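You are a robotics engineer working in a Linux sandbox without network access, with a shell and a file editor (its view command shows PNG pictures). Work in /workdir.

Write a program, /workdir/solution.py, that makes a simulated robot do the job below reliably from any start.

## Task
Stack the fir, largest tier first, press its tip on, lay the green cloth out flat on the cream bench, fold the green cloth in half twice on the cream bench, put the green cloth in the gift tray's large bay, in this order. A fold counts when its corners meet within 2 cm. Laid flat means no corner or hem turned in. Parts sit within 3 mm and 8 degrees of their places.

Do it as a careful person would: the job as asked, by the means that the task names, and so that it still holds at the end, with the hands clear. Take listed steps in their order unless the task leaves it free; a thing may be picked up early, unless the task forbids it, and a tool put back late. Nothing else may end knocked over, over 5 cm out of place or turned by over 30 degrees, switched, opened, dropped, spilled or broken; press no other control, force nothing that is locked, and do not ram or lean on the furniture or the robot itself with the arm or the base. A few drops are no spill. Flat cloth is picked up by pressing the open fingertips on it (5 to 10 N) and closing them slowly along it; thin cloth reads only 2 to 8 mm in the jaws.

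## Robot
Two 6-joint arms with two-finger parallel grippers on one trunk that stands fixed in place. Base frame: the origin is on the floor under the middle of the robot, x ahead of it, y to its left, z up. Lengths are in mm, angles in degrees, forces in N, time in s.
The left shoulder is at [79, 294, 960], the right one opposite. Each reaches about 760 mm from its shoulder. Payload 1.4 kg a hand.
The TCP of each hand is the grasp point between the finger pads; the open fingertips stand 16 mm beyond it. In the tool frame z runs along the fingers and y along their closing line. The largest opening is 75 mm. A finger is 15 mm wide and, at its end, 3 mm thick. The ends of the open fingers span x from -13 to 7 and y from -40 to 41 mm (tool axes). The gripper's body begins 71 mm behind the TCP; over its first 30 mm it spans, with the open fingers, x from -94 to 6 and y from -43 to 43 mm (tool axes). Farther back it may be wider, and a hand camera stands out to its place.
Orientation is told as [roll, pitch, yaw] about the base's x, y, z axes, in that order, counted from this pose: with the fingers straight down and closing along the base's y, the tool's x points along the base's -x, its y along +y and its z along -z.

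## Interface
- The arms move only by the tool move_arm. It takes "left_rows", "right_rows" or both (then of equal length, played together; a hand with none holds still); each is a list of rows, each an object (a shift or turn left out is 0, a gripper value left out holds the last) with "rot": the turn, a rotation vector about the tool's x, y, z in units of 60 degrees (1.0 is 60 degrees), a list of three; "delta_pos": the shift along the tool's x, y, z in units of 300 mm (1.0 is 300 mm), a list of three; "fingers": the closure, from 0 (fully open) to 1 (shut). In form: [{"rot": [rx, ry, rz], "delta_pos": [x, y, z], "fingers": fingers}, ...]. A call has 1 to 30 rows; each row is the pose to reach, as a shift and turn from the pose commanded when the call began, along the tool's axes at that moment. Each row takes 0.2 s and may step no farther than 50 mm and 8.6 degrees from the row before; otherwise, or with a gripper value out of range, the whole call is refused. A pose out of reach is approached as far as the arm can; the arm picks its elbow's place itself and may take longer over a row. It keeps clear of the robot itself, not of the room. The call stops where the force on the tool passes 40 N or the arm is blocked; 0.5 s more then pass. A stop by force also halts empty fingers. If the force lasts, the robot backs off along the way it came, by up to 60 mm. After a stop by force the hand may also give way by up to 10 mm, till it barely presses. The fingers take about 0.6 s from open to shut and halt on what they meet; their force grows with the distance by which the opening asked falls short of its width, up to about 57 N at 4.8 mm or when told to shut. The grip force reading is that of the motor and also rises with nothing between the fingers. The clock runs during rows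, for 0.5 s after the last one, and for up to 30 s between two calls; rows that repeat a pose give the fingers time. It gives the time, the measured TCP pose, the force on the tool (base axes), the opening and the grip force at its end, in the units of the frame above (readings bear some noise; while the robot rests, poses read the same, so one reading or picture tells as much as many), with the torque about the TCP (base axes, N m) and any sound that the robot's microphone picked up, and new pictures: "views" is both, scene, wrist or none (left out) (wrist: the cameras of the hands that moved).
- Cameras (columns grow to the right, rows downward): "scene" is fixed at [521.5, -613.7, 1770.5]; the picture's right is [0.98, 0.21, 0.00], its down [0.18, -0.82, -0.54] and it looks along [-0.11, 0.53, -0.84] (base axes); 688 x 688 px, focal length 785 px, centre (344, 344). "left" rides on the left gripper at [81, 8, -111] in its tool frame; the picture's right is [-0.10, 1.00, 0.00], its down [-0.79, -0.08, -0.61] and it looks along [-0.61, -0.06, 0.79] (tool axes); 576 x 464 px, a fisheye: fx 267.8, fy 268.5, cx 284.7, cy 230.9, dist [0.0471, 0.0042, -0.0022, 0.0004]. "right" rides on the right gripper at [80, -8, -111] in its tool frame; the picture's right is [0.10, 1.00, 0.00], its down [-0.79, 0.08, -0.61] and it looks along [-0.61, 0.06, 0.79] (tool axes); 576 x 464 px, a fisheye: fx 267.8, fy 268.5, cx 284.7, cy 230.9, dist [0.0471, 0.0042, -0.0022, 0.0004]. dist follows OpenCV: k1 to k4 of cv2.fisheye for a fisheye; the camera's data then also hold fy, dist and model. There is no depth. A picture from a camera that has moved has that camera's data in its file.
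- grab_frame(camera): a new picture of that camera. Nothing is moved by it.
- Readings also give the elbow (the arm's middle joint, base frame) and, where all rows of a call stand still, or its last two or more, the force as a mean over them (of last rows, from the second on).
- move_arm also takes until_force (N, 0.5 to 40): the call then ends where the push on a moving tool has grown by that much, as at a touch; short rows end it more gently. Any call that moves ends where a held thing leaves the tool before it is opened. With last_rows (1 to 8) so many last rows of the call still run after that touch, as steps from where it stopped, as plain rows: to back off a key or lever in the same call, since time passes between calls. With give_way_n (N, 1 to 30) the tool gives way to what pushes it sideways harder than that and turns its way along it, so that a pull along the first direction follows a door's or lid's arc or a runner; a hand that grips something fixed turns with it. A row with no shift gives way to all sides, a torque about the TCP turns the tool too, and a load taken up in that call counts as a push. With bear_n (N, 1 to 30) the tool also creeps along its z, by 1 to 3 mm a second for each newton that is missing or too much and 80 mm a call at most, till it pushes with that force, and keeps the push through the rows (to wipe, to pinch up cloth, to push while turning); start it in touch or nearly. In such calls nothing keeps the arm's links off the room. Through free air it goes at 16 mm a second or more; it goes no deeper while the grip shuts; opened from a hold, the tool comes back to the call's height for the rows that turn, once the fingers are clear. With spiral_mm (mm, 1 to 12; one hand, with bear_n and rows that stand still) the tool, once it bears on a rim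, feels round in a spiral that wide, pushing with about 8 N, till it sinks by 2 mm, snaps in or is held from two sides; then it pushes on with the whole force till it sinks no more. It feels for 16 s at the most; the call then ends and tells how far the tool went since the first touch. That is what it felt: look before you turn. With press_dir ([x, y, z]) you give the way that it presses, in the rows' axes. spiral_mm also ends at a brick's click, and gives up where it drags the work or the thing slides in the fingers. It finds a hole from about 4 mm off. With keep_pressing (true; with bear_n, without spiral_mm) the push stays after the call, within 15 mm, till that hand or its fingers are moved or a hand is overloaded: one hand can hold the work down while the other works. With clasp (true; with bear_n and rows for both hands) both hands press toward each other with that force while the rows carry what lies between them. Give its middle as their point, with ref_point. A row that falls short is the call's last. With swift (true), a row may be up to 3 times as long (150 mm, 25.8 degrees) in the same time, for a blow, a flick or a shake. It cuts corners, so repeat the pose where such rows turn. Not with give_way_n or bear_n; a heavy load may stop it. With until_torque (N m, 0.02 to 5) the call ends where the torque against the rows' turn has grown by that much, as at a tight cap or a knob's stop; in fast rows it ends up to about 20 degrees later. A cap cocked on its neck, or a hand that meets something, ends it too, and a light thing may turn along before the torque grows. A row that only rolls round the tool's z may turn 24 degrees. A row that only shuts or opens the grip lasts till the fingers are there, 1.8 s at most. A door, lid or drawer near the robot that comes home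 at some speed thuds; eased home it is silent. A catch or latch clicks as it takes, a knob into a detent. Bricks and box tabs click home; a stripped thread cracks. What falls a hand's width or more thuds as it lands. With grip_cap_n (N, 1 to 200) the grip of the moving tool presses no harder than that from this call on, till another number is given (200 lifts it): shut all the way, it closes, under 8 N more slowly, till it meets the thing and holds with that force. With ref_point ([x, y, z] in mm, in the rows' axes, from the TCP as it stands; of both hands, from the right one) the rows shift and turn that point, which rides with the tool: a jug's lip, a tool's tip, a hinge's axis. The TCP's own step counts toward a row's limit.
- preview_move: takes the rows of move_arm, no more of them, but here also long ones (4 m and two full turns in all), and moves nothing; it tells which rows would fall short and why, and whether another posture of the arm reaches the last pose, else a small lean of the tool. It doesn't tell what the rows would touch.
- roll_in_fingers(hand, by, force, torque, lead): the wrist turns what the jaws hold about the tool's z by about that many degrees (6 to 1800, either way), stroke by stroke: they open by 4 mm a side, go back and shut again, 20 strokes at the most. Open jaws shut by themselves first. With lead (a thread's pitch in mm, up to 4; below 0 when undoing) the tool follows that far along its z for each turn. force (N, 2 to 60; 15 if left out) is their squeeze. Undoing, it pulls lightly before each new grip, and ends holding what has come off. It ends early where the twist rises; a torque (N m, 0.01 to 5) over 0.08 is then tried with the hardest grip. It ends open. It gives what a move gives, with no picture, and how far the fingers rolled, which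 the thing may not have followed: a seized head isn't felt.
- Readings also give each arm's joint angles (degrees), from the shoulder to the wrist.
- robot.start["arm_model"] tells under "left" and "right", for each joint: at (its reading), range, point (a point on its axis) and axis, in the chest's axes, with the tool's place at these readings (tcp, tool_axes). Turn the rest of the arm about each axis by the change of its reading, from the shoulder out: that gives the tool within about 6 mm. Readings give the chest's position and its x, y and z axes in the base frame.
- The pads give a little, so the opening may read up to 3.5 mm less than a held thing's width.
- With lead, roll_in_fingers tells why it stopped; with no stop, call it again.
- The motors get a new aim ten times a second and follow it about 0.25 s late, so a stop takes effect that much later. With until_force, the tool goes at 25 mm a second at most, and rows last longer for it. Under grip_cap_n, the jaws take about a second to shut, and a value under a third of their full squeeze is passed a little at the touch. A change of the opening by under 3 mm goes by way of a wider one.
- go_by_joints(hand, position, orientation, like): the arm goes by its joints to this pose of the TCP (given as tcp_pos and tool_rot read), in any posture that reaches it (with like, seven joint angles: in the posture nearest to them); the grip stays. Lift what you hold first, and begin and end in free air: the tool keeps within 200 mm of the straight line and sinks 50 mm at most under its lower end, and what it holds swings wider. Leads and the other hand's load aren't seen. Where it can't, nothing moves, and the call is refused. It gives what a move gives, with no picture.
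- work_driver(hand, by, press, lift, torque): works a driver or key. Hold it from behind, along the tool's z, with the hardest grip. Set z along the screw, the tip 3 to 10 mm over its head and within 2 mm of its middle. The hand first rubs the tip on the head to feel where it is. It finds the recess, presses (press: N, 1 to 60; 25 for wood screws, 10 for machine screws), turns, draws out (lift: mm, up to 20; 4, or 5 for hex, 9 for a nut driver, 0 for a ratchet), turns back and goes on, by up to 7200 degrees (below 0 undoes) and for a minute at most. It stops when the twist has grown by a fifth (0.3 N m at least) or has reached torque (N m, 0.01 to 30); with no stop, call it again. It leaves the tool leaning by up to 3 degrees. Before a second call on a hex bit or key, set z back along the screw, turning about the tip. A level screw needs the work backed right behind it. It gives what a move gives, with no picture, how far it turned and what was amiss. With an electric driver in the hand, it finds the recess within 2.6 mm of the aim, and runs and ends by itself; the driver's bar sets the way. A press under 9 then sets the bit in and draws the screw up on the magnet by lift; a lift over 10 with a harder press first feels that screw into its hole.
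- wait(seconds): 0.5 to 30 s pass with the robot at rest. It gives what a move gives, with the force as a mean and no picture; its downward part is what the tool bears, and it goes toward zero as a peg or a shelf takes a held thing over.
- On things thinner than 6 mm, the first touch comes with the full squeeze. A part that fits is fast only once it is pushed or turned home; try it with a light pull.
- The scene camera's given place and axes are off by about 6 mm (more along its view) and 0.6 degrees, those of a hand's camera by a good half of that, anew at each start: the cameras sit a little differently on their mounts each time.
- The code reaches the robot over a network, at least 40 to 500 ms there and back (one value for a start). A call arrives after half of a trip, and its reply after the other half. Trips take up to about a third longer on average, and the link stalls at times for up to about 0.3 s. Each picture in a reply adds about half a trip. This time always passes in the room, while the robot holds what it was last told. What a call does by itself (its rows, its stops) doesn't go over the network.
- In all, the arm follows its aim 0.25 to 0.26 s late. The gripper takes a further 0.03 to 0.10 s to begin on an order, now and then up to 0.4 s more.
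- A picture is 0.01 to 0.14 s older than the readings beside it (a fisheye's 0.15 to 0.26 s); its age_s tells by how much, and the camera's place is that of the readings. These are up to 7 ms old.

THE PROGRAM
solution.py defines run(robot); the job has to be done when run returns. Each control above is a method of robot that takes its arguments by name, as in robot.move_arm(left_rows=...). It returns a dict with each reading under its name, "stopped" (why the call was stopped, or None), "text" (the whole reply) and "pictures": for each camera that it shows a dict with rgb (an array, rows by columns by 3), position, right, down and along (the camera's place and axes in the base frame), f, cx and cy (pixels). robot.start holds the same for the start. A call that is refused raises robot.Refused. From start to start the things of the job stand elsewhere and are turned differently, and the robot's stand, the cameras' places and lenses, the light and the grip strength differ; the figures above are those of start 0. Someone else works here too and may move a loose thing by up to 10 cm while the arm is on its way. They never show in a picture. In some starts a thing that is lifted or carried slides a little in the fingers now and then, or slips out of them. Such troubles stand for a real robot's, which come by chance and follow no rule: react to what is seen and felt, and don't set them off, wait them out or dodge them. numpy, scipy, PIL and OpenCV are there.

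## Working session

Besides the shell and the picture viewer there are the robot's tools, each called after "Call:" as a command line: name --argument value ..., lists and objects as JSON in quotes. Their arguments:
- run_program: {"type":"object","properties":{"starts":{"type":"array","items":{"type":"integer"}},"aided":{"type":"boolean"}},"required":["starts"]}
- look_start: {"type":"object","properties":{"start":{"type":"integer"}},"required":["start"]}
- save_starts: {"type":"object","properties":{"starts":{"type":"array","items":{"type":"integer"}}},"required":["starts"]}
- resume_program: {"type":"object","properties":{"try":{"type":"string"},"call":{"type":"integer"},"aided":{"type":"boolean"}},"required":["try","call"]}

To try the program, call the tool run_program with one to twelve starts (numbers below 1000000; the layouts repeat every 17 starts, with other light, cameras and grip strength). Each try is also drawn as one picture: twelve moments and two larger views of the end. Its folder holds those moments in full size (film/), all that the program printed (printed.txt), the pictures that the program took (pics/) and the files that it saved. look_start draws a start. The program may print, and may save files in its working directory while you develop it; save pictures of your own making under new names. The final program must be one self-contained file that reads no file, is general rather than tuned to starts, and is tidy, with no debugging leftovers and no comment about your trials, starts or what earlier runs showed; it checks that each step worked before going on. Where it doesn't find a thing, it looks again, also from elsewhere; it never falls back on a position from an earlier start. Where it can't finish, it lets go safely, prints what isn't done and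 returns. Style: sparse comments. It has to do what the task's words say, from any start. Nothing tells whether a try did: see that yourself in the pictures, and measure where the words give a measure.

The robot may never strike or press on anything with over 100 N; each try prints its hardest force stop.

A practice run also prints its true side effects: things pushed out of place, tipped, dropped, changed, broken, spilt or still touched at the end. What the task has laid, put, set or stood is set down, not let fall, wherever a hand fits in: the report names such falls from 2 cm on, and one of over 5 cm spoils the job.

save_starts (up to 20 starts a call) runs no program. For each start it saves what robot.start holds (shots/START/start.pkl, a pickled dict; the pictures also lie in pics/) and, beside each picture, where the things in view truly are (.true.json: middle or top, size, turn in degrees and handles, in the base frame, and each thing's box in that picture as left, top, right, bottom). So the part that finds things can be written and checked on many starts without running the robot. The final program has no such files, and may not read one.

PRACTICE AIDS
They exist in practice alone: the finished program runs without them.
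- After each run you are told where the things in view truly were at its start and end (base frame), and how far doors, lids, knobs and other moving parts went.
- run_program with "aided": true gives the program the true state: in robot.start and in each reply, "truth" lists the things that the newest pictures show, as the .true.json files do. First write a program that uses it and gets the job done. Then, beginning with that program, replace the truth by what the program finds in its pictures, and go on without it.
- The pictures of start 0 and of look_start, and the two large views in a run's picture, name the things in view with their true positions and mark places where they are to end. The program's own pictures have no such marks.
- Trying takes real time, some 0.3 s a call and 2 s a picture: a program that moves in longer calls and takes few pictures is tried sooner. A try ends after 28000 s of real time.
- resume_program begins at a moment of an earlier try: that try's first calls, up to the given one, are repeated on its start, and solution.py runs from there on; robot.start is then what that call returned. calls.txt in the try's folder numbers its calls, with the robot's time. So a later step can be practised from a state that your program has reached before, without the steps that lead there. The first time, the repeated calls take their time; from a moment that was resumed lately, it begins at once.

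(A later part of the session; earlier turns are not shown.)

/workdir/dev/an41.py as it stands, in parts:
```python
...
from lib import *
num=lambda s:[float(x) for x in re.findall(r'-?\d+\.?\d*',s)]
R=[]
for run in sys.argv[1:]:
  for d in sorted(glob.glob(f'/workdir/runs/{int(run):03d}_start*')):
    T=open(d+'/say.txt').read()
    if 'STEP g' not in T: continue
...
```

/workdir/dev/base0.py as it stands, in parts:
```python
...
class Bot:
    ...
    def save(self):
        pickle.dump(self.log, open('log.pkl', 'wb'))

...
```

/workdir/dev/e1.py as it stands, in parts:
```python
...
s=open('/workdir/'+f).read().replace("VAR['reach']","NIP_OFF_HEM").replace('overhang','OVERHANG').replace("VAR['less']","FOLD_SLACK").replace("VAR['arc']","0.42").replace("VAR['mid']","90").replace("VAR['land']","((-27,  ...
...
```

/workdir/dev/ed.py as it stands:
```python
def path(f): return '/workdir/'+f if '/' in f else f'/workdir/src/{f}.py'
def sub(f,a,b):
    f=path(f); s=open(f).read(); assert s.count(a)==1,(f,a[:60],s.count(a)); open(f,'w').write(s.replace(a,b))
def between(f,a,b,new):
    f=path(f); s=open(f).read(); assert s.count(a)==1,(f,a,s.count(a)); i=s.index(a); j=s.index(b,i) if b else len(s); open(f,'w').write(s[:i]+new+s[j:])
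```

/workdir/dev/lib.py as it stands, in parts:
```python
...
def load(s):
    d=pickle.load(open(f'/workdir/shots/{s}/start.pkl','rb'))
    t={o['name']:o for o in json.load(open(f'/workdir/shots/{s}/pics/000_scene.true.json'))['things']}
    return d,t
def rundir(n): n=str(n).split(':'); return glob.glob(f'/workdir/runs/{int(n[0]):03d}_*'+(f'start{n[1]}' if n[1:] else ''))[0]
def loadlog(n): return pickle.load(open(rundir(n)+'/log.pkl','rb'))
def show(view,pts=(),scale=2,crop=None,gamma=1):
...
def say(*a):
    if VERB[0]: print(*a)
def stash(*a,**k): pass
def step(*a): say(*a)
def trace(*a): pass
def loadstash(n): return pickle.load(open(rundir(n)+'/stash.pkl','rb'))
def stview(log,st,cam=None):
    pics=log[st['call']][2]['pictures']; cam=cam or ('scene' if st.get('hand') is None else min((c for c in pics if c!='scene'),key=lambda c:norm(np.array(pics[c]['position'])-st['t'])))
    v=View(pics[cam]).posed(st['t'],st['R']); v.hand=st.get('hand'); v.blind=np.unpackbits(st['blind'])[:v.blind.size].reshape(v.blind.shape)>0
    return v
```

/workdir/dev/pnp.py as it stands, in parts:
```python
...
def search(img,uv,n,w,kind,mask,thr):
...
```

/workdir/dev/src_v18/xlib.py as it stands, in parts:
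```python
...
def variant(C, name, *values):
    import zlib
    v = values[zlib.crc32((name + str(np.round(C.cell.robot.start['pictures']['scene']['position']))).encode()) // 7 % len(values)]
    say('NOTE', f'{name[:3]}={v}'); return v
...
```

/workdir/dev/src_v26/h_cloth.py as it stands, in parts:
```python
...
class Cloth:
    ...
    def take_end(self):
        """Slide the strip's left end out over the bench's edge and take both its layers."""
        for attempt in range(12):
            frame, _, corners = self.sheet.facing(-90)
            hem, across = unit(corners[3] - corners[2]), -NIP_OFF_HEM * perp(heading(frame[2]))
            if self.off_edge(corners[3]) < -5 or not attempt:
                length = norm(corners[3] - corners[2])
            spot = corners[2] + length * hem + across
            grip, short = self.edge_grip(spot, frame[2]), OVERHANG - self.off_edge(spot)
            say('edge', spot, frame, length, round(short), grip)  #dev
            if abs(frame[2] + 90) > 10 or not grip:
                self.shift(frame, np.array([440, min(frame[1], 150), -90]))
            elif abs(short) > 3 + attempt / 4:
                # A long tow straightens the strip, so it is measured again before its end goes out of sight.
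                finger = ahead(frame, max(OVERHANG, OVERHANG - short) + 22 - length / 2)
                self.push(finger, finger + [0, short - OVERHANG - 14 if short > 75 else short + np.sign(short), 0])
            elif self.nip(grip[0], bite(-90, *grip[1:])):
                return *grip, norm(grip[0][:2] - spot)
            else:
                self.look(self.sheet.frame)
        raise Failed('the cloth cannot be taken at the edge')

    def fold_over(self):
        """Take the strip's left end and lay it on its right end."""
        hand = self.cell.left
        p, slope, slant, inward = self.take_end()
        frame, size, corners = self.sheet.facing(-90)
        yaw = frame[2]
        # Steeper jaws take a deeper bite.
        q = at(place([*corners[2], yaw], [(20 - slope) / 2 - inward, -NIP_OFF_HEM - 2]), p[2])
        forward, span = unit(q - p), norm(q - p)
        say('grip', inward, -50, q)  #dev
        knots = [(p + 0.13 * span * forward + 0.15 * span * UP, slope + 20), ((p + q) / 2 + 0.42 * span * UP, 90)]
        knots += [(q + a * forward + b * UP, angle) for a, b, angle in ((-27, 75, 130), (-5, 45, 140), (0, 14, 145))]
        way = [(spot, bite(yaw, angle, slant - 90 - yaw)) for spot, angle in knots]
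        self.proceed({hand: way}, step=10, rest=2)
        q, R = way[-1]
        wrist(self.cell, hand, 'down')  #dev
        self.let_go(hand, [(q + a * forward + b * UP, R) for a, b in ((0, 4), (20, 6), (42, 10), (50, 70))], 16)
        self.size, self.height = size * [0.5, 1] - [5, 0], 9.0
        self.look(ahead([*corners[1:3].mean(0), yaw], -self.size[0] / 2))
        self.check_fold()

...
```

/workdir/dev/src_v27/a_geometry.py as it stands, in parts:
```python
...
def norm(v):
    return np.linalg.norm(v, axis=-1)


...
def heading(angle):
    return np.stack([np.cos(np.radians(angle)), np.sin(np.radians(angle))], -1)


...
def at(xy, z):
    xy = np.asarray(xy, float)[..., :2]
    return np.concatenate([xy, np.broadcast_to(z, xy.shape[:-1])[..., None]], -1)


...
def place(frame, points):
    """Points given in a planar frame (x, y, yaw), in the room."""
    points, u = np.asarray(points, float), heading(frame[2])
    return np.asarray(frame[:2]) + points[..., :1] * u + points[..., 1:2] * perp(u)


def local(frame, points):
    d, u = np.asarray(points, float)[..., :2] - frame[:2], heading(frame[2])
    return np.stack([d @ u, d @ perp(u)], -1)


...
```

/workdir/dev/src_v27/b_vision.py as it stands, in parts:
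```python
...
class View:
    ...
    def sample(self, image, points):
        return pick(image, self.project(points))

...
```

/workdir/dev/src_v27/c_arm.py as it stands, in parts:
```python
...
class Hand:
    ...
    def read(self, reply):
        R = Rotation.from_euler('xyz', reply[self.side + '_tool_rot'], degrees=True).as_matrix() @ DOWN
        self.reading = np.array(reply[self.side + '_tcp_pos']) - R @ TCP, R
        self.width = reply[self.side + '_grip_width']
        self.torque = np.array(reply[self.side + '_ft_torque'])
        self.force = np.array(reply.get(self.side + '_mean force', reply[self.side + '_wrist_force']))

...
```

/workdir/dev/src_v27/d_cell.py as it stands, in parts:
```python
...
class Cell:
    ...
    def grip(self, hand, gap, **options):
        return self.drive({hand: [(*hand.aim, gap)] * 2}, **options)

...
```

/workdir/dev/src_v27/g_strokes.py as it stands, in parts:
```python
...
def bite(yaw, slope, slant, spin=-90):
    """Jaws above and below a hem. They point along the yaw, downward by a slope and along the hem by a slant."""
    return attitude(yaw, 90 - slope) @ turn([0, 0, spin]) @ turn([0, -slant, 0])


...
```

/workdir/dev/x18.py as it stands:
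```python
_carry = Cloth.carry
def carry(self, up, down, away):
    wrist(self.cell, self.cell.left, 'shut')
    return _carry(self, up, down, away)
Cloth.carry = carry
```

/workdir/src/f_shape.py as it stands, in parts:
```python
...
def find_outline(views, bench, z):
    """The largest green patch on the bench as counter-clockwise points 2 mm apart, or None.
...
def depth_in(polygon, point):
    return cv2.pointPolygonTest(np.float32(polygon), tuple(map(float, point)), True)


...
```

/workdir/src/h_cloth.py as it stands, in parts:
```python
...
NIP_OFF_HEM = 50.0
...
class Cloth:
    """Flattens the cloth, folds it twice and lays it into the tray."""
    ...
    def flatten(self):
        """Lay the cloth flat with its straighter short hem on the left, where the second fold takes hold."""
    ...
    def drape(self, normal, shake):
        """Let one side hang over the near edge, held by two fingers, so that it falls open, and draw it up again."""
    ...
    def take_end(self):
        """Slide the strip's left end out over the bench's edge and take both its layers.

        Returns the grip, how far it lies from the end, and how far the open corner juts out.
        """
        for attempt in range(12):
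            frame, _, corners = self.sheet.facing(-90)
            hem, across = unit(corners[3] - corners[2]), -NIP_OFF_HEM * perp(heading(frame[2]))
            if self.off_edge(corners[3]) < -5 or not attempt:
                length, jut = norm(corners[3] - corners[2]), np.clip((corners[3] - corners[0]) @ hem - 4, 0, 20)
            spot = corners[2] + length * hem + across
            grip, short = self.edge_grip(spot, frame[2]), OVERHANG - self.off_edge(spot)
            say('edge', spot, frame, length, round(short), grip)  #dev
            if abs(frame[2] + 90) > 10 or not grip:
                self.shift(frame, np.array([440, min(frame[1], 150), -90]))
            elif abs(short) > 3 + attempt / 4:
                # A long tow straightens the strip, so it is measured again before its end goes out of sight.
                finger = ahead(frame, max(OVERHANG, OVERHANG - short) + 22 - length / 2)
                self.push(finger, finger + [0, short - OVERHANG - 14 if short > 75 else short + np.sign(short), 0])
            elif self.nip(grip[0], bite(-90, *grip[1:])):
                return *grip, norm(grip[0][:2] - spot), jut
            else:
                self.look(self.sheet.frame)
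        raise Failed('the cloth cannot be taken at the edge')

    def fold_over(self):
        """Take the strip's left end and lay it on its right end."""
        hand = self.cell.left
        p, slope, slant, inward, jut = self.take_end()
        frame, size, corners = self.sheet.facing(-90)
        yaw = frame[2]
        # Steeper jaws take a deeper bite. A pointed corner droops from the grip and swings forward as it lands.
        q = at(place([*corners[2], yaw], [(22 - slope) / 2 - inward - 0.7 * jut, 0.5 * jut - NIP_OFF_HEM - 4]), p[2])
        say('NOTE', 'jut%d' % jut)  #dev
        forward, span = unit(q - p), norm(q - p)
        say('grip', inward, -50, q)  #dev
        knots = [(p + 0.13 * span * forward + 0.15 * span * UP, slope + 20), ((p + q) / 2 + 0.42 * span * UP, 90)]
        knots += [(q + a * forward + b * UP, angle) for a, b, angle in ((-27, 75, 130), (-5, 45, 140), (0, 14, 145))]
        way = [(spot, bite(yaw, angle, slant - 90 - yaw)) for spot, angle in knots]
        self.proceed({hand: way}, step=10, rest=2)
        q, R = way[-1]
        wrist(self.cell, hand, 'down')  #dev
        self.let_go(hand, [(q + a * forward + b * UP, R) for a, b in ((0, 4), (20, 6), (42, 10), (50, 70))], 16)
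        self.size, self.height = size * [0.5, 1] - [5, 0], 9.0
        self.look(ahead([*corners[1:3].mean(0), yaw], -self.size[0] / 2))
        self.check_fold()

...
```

View /workdir/dev/a.jpg

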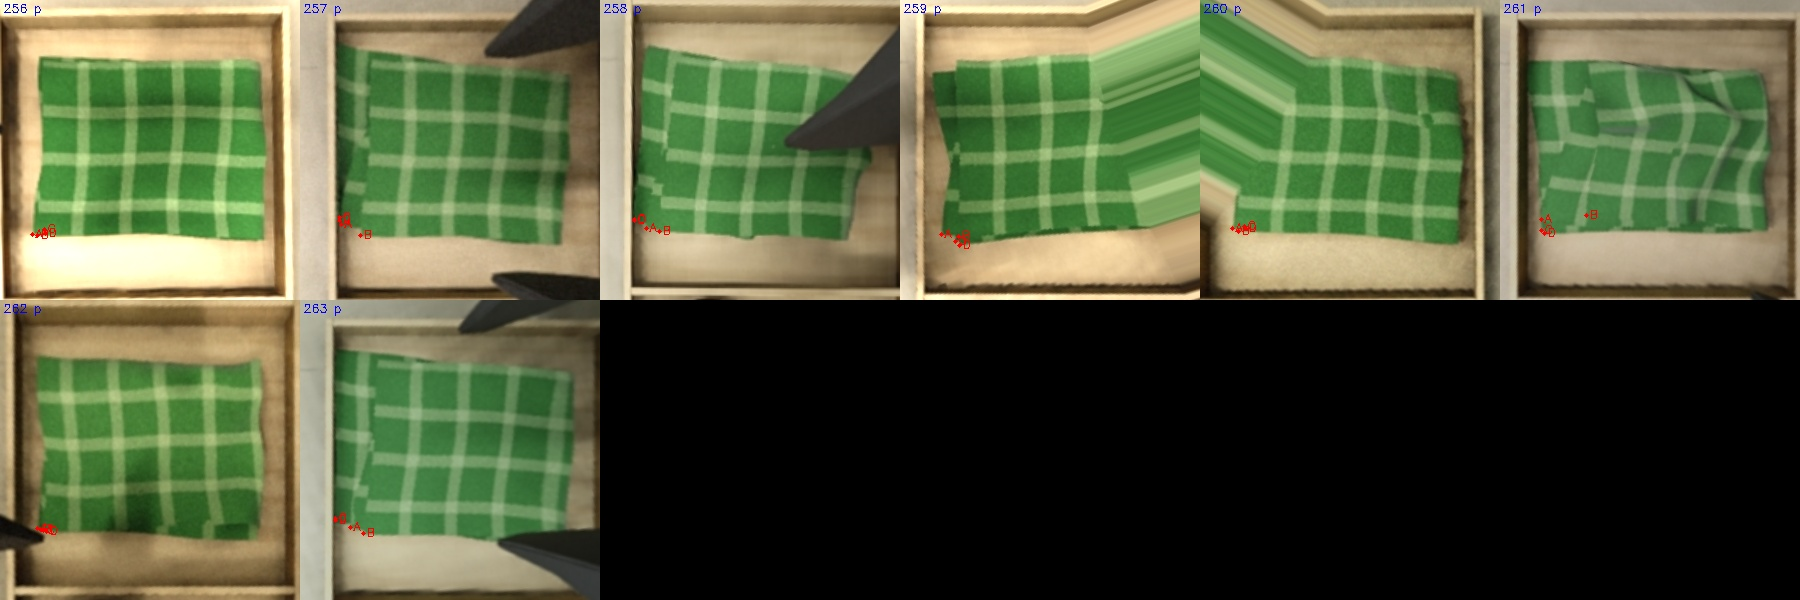

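```bash
cd /workdir; cat > dev/an42.py <<'EOF'
import sys,re; sys.path.insert(0,'dev')
from lib import *
num=lambda s:[float(x) for x in re.findall(r'-?\d+\.?\d*',s)]
R=[]
for run in sys.argv[1:]:
  for d in sorted(glob.glob(f'/workdir/runs/{int(run):03d}_start*')):
    T=open(d+'/say.txt').read()
    if 'STEP p' not in T: continue
    L=T.split('\n'); p=L.index('STEP p')
    ks=[i for i in range(p,len(L)) if L[i].startswith('PINCH')]
    if not ks: continue
    k=ks[0]; w=num(L[k])[0]; nose=np.array(num([l for l in L[:k] if l.startswith('nose')][-1])[:3])
    n=sum(l.startswith('SHEET') for l in L[:k])
    S=pickle.load(open(d+'/stash.pkl','rb')); log=pickle.load(open(d+'/log.pkl','rb'))
    looks=[s for s in S if 'polys' in s]; s=looks[n-1]
    v=stview(log,s); o=find_outline([v],s['bench'],749.)
    if o is None or len(looks)<=n or 'corners' not in looks[n]: continue
    hid=v.sample(v.blind,at(nose[:2]+np.outer([-8,0,8],heading(nose[2])),749.)).any()
    a,b=s['corners'],looks[n]['corners']
    c3='jut' in T and int(re.search(r'jut(\d+)',T).group(1))>3 or d[-12:] in ('069_start245','069_start255','063_start185')
    top=[0,1] if c3 else [2,3]; bot=[2,3] if c3 else [0,1]
    sh=((b[top]-b[bot]).mean(0)-(a[top]-a[bot]).mean(0))[1]
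    tip=np.array(num(L[k-1][3:])[3:5])
    R.append([int(run),int(d.split('start')[1]),c3,hid,depth_in(o,nose[:2]),local(nose,a[bot].mean(0))[0],local(nose,tip)[0],w,sh,local(nose,v.t)[0],float([l for l in L[:k] if l.startswith('TRUE')][-1].split()[-1])-740])
R=np.array(R); np.save('dev/an42.npy',R); print('run start c3 hid depth dist tip w shear cam top')
print(R[R[:,2]>0]); G=R[R[:,2]==0]; print(G.mean(0),G.std(0)); print(G[np.argsort(G[:,8])[:10]]); print(G[np.argsort(G[:,4])[:6]]); print(np.round(np.corrcoef(G[:,4:].T),2).tolist())
EOF
timeout 550 python dev/an42.py 59 60 63 64 65 66 67 68 69 70
```

```text
run start c3 hid depth dist tip w shear cam top
[[ 63.  185.    1.    1.  -30.6 177.7  18.6   2.6  -0.5 211.6  20. ]
 [ 69.  245.    1.    1.   -6.9 178.2  18.7   3.1   1.  218.1  25. ]
 [ 69.  255.    1.    0.    1.1 172.5  18.3   3.4   1.5   6.   35. ]
 [ 70.  256.    1.    0.    1.3 174.1  18.7   3.5  -0.  -12.7  19. ]
 [ 70.  257.    1.    0.    0.1 185.2  17.4   1.3  -8.  165.8  25. ]
 [ 70.  258.    1.    0.   -0.7 184.3  19.2   0.    0.  193.4  21. ]
 [ 70.  259.    1.    0.    0.2 176.7  18.1   2.2   2.   65.1  26. ]
 [ 70.  260.    1.    0.   -1.5 173.6  18.4   2.6   2.  -25.4  30. ]
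 [ 70.  261.    1.    1.  -50.7 183.5  18.1   0.   -0.  177.1  29. ]
 [ 70.  263.    1.    1.  -35.4 185.   17.8   2.  -14.  201.7  22. ]]
[ 64.6 198.9   0.    0.4 -12.3 181.1  18.4   2.4  -4.1 142.   23.3] [ 3.3 37.1  0.   0.5 20.5  3.   0.7  0.5  2.1 74.   1.1]
[[ 67.  223.    0.    0.   -0.7 180.5  18.4   1.4 -10.  170.5  23. ]
 [ 64.  189.    0.    0.   -1.6 176.4  18.    1.2  -9.  170.6  21. ]
 [ 63.  177.    0.    0.   -1.9 180.3  18.1   1.4  -8.5 147.7  22. ]
 [ 64.  196.    0.    0.   -0.6 178.2  19.3   2.2  -8.   16.2  23. ]
 [ 65.  200.    0.    0.   -1.2 173.6  18.6   3.   -8.   17.7  24. ]
 [ 64.  197.    0.    0.   -0.4 176.   18.1   1.7  -7.5 -10.5  24. ]
 [ 67.  225.    0.    0.   -1.8 174.3  18.1   2.   -7.5  25.8  25. ]
 [ 69.  251.    0.    0.   -1.4 175.   19.5   1.6  -7.  -12.9  24. ]
 [ 64.  190.    0.    0.    0.3 182.3  17.4   1.7  -7.  222.5  23. ]
 [ 64.  194.    0.    0.   -1.6 182.2  19.    2.2  -7.  142.2  23. ]]
[[ 66.  205.    0.    1.  -97.7 186.1  19.2   2.   -1.5 176.2  24. ]
 [ 67.  231.    0.    1.  -88.6 181.   18.6   2.   -5.  160.8  22. ]
 [ 65.  198.    0.    1.  -87.5 178.4  18.4   3.   -5.  172.1  24. ]
 [ 69.  244.    0.    1.  -70.2 182.5  18.8   2.   -6.5 173.3  24. ]
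 [ 63.  176.    0.    1.  -64.2 182.8  18.1   2.2  -2.5 171.3  23. ]
 [ 67.  229.    0.    1.  -44.3 181.4  17.4   2.1  -6.5 205.3  24. ]]
[[1.0, -0.11, -0.11, -0.03, -0.06, -0.39, -0.03], [-0.11, 1.0, 0.01, 0.38, 0.65, 0.54, -0.27], [-0.11, 0.01, 1.0, 0.06, 0.05, -0.06, -0.06], [-0.03, 0.38, 0.06, 1.0, 0.52, 0.11, -0.03], [-0.06, 0.65, 0.05, 0.52, 1.0, 0.26, -0.18], [-0.39, 0.54, -0.06, 0.11, 0.26, 1.0, 0.06], [-0.03, -0.27, -0.06, -0.03, -0.18, 0.06, 1.0]]
```

```bash
cd /workdir; python dev/an39.py 59 60 63 64 65 66 67 68 69 70 >/dev/null; python -c "
import pickle,numpy as np
np.set_printoptions(precision=1,suppress=True,linewidth=220)
R=np.load('dev/an42.npy'); A,_=pickle.load(open('dev/an39.pkl','rb')); D={(a[0],a[1]):a for a in A}
G=np.array([[*r,D[r[0],r[1]][8],D[r[0],r[1]][15]] for r in R if r[2]==0 and (r[0],r[1]) in D])
for lo,hi in ((-99,60),(60,150),(150,180),(180,300)):
    g=G[(G[:,9]>lo)&(G[:,9]<=hi)]; print(lo,hi,len(g),'dist',g[:,5].mean().round(1),(g[:,5]+g[:,11]/2).mean().round(1),(g[:,5]+g[:,11]/2).std().round(1),'shear',g[:,8].mean().round(1),'final',g[:,12].mean().round(1),np.sort(g[:,12])[-4:],'w',np.sort(g[:,7]))
g=G[G[:,9]>100]; d=g[:,5]+g[:,11]/2
for k in np.argsort(g[:,7])[:12]: print(g[k,:2],d[k].round(1),g[k,7:9],g[k,11:])
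print(np.corrcoef([d,g[:,11],g[:,7],g[:,8]]).round(2).tolist())
"
```

```text
-99 60 20 dist 178.2 178.6 1.4 shear -5.1 final 10.3 [12.8 12.8 13.5 14.3] w [1.6 1.7 1.8 1.8 1.8 2.  2.  2.  2.1 2.1 2.2 2.2 2.2 2.3 2.5 2.6 2.8 2.9 3.  4. ]
60 150 23 dist 180.9 181.1 2.6 shear -4.2 final 9.9 [12.5 12.5 14.4 16.4] w [1.4 1.7 1.8 1.8 1.8 1.9 2.  2.  2.  2.  2.  2.1 2.1 2.2 2.6 2.6 2.6 2.9 2.9 3.  3.  3.3 3.4]
150 180 17 dist 182.1 181.8 1.7 shear -4.3 final 11.5 [13.4 15.8 17.5 17.7] w [1.2 1.4 1.9 1.9 1.9 2.  2.  2.  2.  2.  2.2 2.3 2.4 2.5 3.  3.1 3.5]
180 300 42 dist 182.1 181.5 1.8 shear -3.4 final 11.3 [16.4 18.4 18.8 22.5] w [1.7 1.7 1.9 2.  2.  2.  2.1 2.1 2.1 2.1 2.1 2.1 2.2 2.2 2.2 2.2 2.2 2.2 2.3 2.3 2.3 2.4 2.6 2.6 2.7 2.7 2.7 2.7 2.7 2.7 2.8 2.8 2.8 2.8 2.9 2.9 3.1 3.1 3.4 3.4 3.5 3.7]
[ 64. 189.] 179.2 [ 1.2 -9. ] [5.5 9.4]
[ 63. 177.] 181.8 [ 1.4 -8.5] [ 3.  12.5]
[ 67. 223.] 183.2 [  1.4 -10. ] [ 5.5 11.7]
[ 59. 136.] 181.6 [ 1.7 -6.5] [ 2.5 10.3]
[ 66. 220.] 182.8 [ 1.7 -5.5] [ 6.  16.4]
[ 64. 190.] 182.8 [ 1.7 -7. ] [ 1.  18.4]
[ 60. 146.] 183.8 [ 1.8 -5.5] [ 1.5 12.2]
[ 65. 204.] 179.3 [ 1.8 -5.5] [-0.5 14.4]
[ 69. 253.] 177.6 [ 1.8 -4.5] [1.5 5. ]
[ 65. 207.] 183.4 [ 1.9 -4. ] [2.  9.2]
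[ 68. 237.] 180.1 [ 1.9 -5.5] [ 2.  10.3]
[ 63. 172.] 183.3 [ 1.9 -4. ] [1.  8.6]
[[1.0, -0.08, 0.08, 0.23], [-0.08, 1.0, -0.6, -0.77], [0.08, -0.6, 1.0, 0.57], [0.23, -0.77, 0.57, 1.0]]
```

```bash
cd /workdir; cat > /tmp/e.py <<'EOF'
import sys; sys.path.insert(0,'/workdir/dev')
from ed import *
sub('h_cloth','''        """Slide the strip's left end out over the bench's edge and take both its layers.

        Returns the grip, how far it lies from the end, and how far the open corner juts out.
        """
''','''        """Slide the strip's left end out over the bench's edge and take both its layers."""
''')
sub('h_cloth',"                length, jut = norm(corners[3] - corners[2]), np.clip((corners[3] - corners[0]) @ hem - 4, 0, 20)\n","                length = norm(corners[3] - corners[2])\n")
sub('h_cloth',"return *grip, norm(grip[0][:2] - spot), jut","return *grip, norm(grip[0][:2] - spot)")
sub('h_cloth',"p, slope, slant, inward, jut = self.take_end()","p, slope, slant, inward = self.take_end()")
sub('h_cloth','''        # Steeper jaws take a deeper bite. A pointed corner droops from the grip and swings forward as it lands.
        q = at(place([*corners[2], yaw], [(22 - slope) / 2 - inward - 0.7 * jut, 0.5 * jut - NIP_OFF_HEM - 4]), p[2])
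        say('NOTE', 'jut%d' % jut)  #dev
''','''        # Steeper jaws take a deeper bite.
        q = at(place([*corners[2], yaw], [(20 - slope) / 2 - inward, -NIP_OFF_HEM - 4]), p[2])
''')
EOF
python /tmp/e.py; cat > dev/x20.py <<'EOF'
_fold = Cloth.fold_hanging
def fold_hanging(self):
    for _ in range(variant(self, 'extra', 0, 1, 2)):
        step('d'); self.drape(heading(90), False)
    self.flatten()
    step('f')
    return _fold(self)
Cloth.fold_hanging = fold_hanging
EOF
diff -r dev/src_v26 src; cp -r src dev/src_v28; dev/build.sh dev/xlib.py dev/x18.py dev/x20.py; grep -v "^  \.\|glance" runs/070_start258/say.txt | grep -B12 -A12 "^rescue" | cut -c1-200
```

```text
diff -r dev/src_v26/f_shape.py src/f_shape.py
104a105,109
>     def hollow_end(self):
>         """Points toward the short hem that is bowed inward more than the other, and is as long as they differ."""
>         back, front = (np.mean([depth_in(self.outline, p) for p in np.linspace(*self.corners[ends], 7)[2:5]]) for ends in ([3, 0], [1, 2]))
>         return (back - front) * heading(self.frame[2])
> 
diff -r dev/src_v26/h_cloth.py src/h_cloth.py
68a69
>         """Lay the cloth flat with its straighter short hem on the left, where the second fold takes hold."""
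77,78c78,83
<                     return
<                 if stretched < 2 and self.stretch(np.roll(self.sheet.corners, -lack.argmax(), 0)[:2], lack.max()):
---
>                     far, left = self.sheet.hollow_end()
>                     say('NOTE', 'hol%d,%d' % (far, left))  #dev
>                     if attempt > 7 or abs(far) < abs(left) and left < 6:
>                         return
>                     normal = heading(-90 if far > abs(left) else 90)
>                 elif stretched < 2 and self.stretch(np.roll(self.sheet.corners, -lack.argmax(), 0)[:2], lack.max()):
81,82c86,88
<                 # A hem is turned in or pleated. Of the two that it may be, the farther one was not draped last.
<                 normal = heading(wrap(self.sheet.frame[2] + 90 * lack.argmax(), 180))
---
>                 else:
>                     # A hem is turned in or pleated. Of the two that it may be, the farther one was not draped last.
>                     normal = heading(wrap(self.sheet.frame[2] + 90 * lack.argmax(), 180))
301c307
<         q = at(place([*corners[2], yaw], [(20 - slope) / 2 - inward, -NIP_OFF_HEM - 2]), p[2])
---
>         q = at(place([*corners[2], yaw], [(20 - slope) / 2 - inward, -NIP_OFF_HEM - 4]), p[2])
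2450 solution.py
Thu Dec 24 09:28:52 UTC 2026
   off [-0.3 -0.4]
   seated 0.2616883
pick small tier right [587.4 -235.8] [0. 21. 116.9]
   spots [([588.4, -234.6], 19.5)]
   held [-4.6 -0. 3.2] [-0.9 -1.1 0.3] 1.0
   post top [372.6 -349.1] from [372.2 -348.6] 0.3 1.0 -0.27
   off [0.9 -0.3]
   off [0.4 0.2]
   seated 0.269185
fetch smallest tier right [587.7 -176.6]
pick smallest tier right [689.5 -142.1] [-0. -42. 14.1]
   spots [([692.1, -141.6], 16.2)]
rescue smallest tier [587.9 -175.2]
   fallen 5 [(16, 456, 3), (16, 456, 3), (16, 457, 3), (10, 897, 181), (11, 905, 181), (93, 4380, 106)]
LOCATED [589.4 -173.8 748.4] 3 (array([589.7, -174.7, 748. ]), 0)
   tray fit 1.0 1.0
   tray [0.1 0.3 -0. ]
   spots [([468.7, -209.6], 12.2), ([590.7, -172.8], 15.5)]
survey [372.6 -349.1] {'smallest tier': array([590.7, -172.8]), 'tip': array([468.7, -209.6])}
pick smallest tier right [590.7 -172.8] [0. 21. 123.5]
   spots [([469.3, -210.3], 12.8), ([589.5, -175.0], 16.0)]
   held [-3.8 -0. 3.5] [-0.2 0.1 0.1] 1.0
   post top [372.5 -349.1] from [372.6 -349.1] 0.3 1.0 -0.26
   off [0.1 -1.1]
   off [-0.2 -0.3]
```

```bash
cd /workdir; grep -B12 -A3 "^rescue" runs/070_start258/say.txt | cut -c1-200; sed -n 290,340p src/e_fir.py
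```

```text
fetch smallest tier right [587.7 -176.6]
pick smallest tier right [689.5 -142.1] [-0. -42. 14.1]
  . 86 r t 170.7 n 13 [692.3 -143.1 836.5] e [1.5 -1.4 0.6] F [-0.9 -0.2 0.6] w 74.6 
   glance right 61 / 61 twist [6.9 -10.3 1.2 -1.9 -0.8 0. ] x [-1.2 -1.3 -3.5 -0. 0.5 -0.3] sd [4.2 5.4 6.4] [2.2 3.2 1.7]
   spots [([692.1, -141.6], 16.2)]
  . 87 r t 172.3 n 2 [692. -141.4 780.2] e [-1.3 -0.1 0.2] F [-6.1 -1.9 1.1] w 52.0 
  . 88 r t 173.9 n 4 [693.4 -142.4 751.9] e [0. -1.1 0.9] F [-0.9 -0.6 1. ] w 52.0 
  . 89 r t 175.8 n 5 [692.1 -141.5 743.9] e [2.9 0.4 4.6] F [-0.9 -0.2 5.4] w 51.7 
  . 90 r t 177.2 n 3 [692.2 -141.7 744.2] e [3. 0.2 3.9] F [-0.3 0. 3.9] w 51.7 
  . 91 r t 178.8 n 3 [693. -141.8 744.7] e [3.7 -0. 4.4] F [-1.6 -0.6 2.4] w 29.9 
  . 92 r t 180.4 n 4 [693.3 -141.4 787.8] e [-0.1 -0.1 -1.3] F [6.4 3.1 -1. ] w 29.9 
  . 93 r t 182.5 n 6 [587.9 -175.2 784.2] e [-1.1 1.4 -1.8] F [2.6 -0.6 -0.5] w 0.0 
rescue smallest tier [587.9 -175.2]
  . 94 r t 187.1 n 18 [377.1 -170.8 945.8] e [0.7 -0.7 -1.8] F [1.1 0.9 0.1] w 74.9 
   glance right 140 / 151 twist [8.6 -6.8 1.4 -1.2 -0.9 1.3] x [-0.4 -0.9 0.5 0.1 -0.1 -0.1] sd [3. 3. 3.] [0.9 0.8 0.9]
  . 95 r t 193.1 n 24 [519.4 -79. 835.6] e [-0. 0.1 0.6] F [-4.2 -2.2 -0.4] w 74.9 
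            goal = centre + 35 * way
            room = min(tray_gap(np.array([[*goal, BENCH_Z, 0]]), cell.tray), *norm(others[:, :2] - goal) - others[:, 2]) - part.radius
            if room < 3 or not cell.on_bench(goal, part.radius + 15):
                continue
            for lean in range(0, 76, 5):
                R = attitude(radial, lean) @ turn([0, 0, np.copysign(90, veer)])
                poses = [(at(aim + (s - part.radius) * way, BENCH_Z + z), R) for s, z in ((-20, 45), (-20, 1), (28, 1), (20, 45))]
                if (min(slack(hand.side, *hand.roughly(*pose)) for pose in poses) > 1
                        and all(cell.clearance(hand, *pose, 0, without, alone=True) > 2
                                for pose, without in zip(poses, (None, None, centre, centre)))):
                    far = min(norm(goal - shoulder[:2]) for shoulder in SHOULDER.values())
                    yield min(room, 30) - np.abs(far - 380) - 0.1 * lean, hand, poses
                    break

    def nudge(self, part):
        """Push a part that cannot be grasped where it stands a little way."""
        cell, centre = self.cell, self.cell.parts[part]
        options = [option for hand in cell.hands for option in self.nudges(hand, part)]
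        if not options:
            return
        _, hand, poses = max(options, key=lambda option: option[0])
        say('rake', hand.side, poses[1][0], poses[2][0], round(angle_between(poses[0][1][:, 2], -UP)))  #dev
        cell.warm_up(hand)
        cell.make_way(cell.other(hand))
        cell.travel(hand, *poses[0], 0, views='wrist')
        self.note_parts(cell.glance(hand), centre)
        if norm(cell.parts.get(part, 0) - centre) < 12:
            offset = cell.press({hand: poses[1]}, 2)[hand][0] - poses[1][0]
            cell.glide(hand, poses[2][0] + offset, poses[2][1], step=5, rest=2)
            cell.glide(hand, *poses[3], step=15)

    def free_place(self, hand, part, lean, near):
        """A roomy place beside the tray, and the rotation with which the hand sets a part there."""
        cell, heights = self.cell, (BENCH_Z, BENCH_Z + 45)
        others = [centre for other, centre in cell.parts.items() if other is not part]
        places = []
        for spot in place(cell.tray, grid([-100, TRAY_SIZE[1] / 2 + 45], [260, TRAY_SIZE[1] / 2 + 200], 20).reshape(-1, 2)):
            room = min([norm(spot - centre) for centre in others] + [110])
            if room > 66 and norm(spot - SHOULDER['right'][:2]) < 545:
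                places.append((room - 0.1 * norm(spot - near), spot))
        for _, spot in sorted(places, key=lambda entry: -entry[0]):
            R = self.best_attitude(hand, part, spot, [lean], heights)[1]
            if R is not None and self.best_attitude(cell.right, part, spot, self.THREADING_LEANS[:1], heights, 50)[0] > 16:
                return spot, R
        raise Failed(f'there is no free place for the {part.name}')

    def holds(self, hand, part):
        return -5 < hand.width - 2 * part.radius < 2

    def put_down(self, hand, part, spot, R):
        cell = self.cell
```

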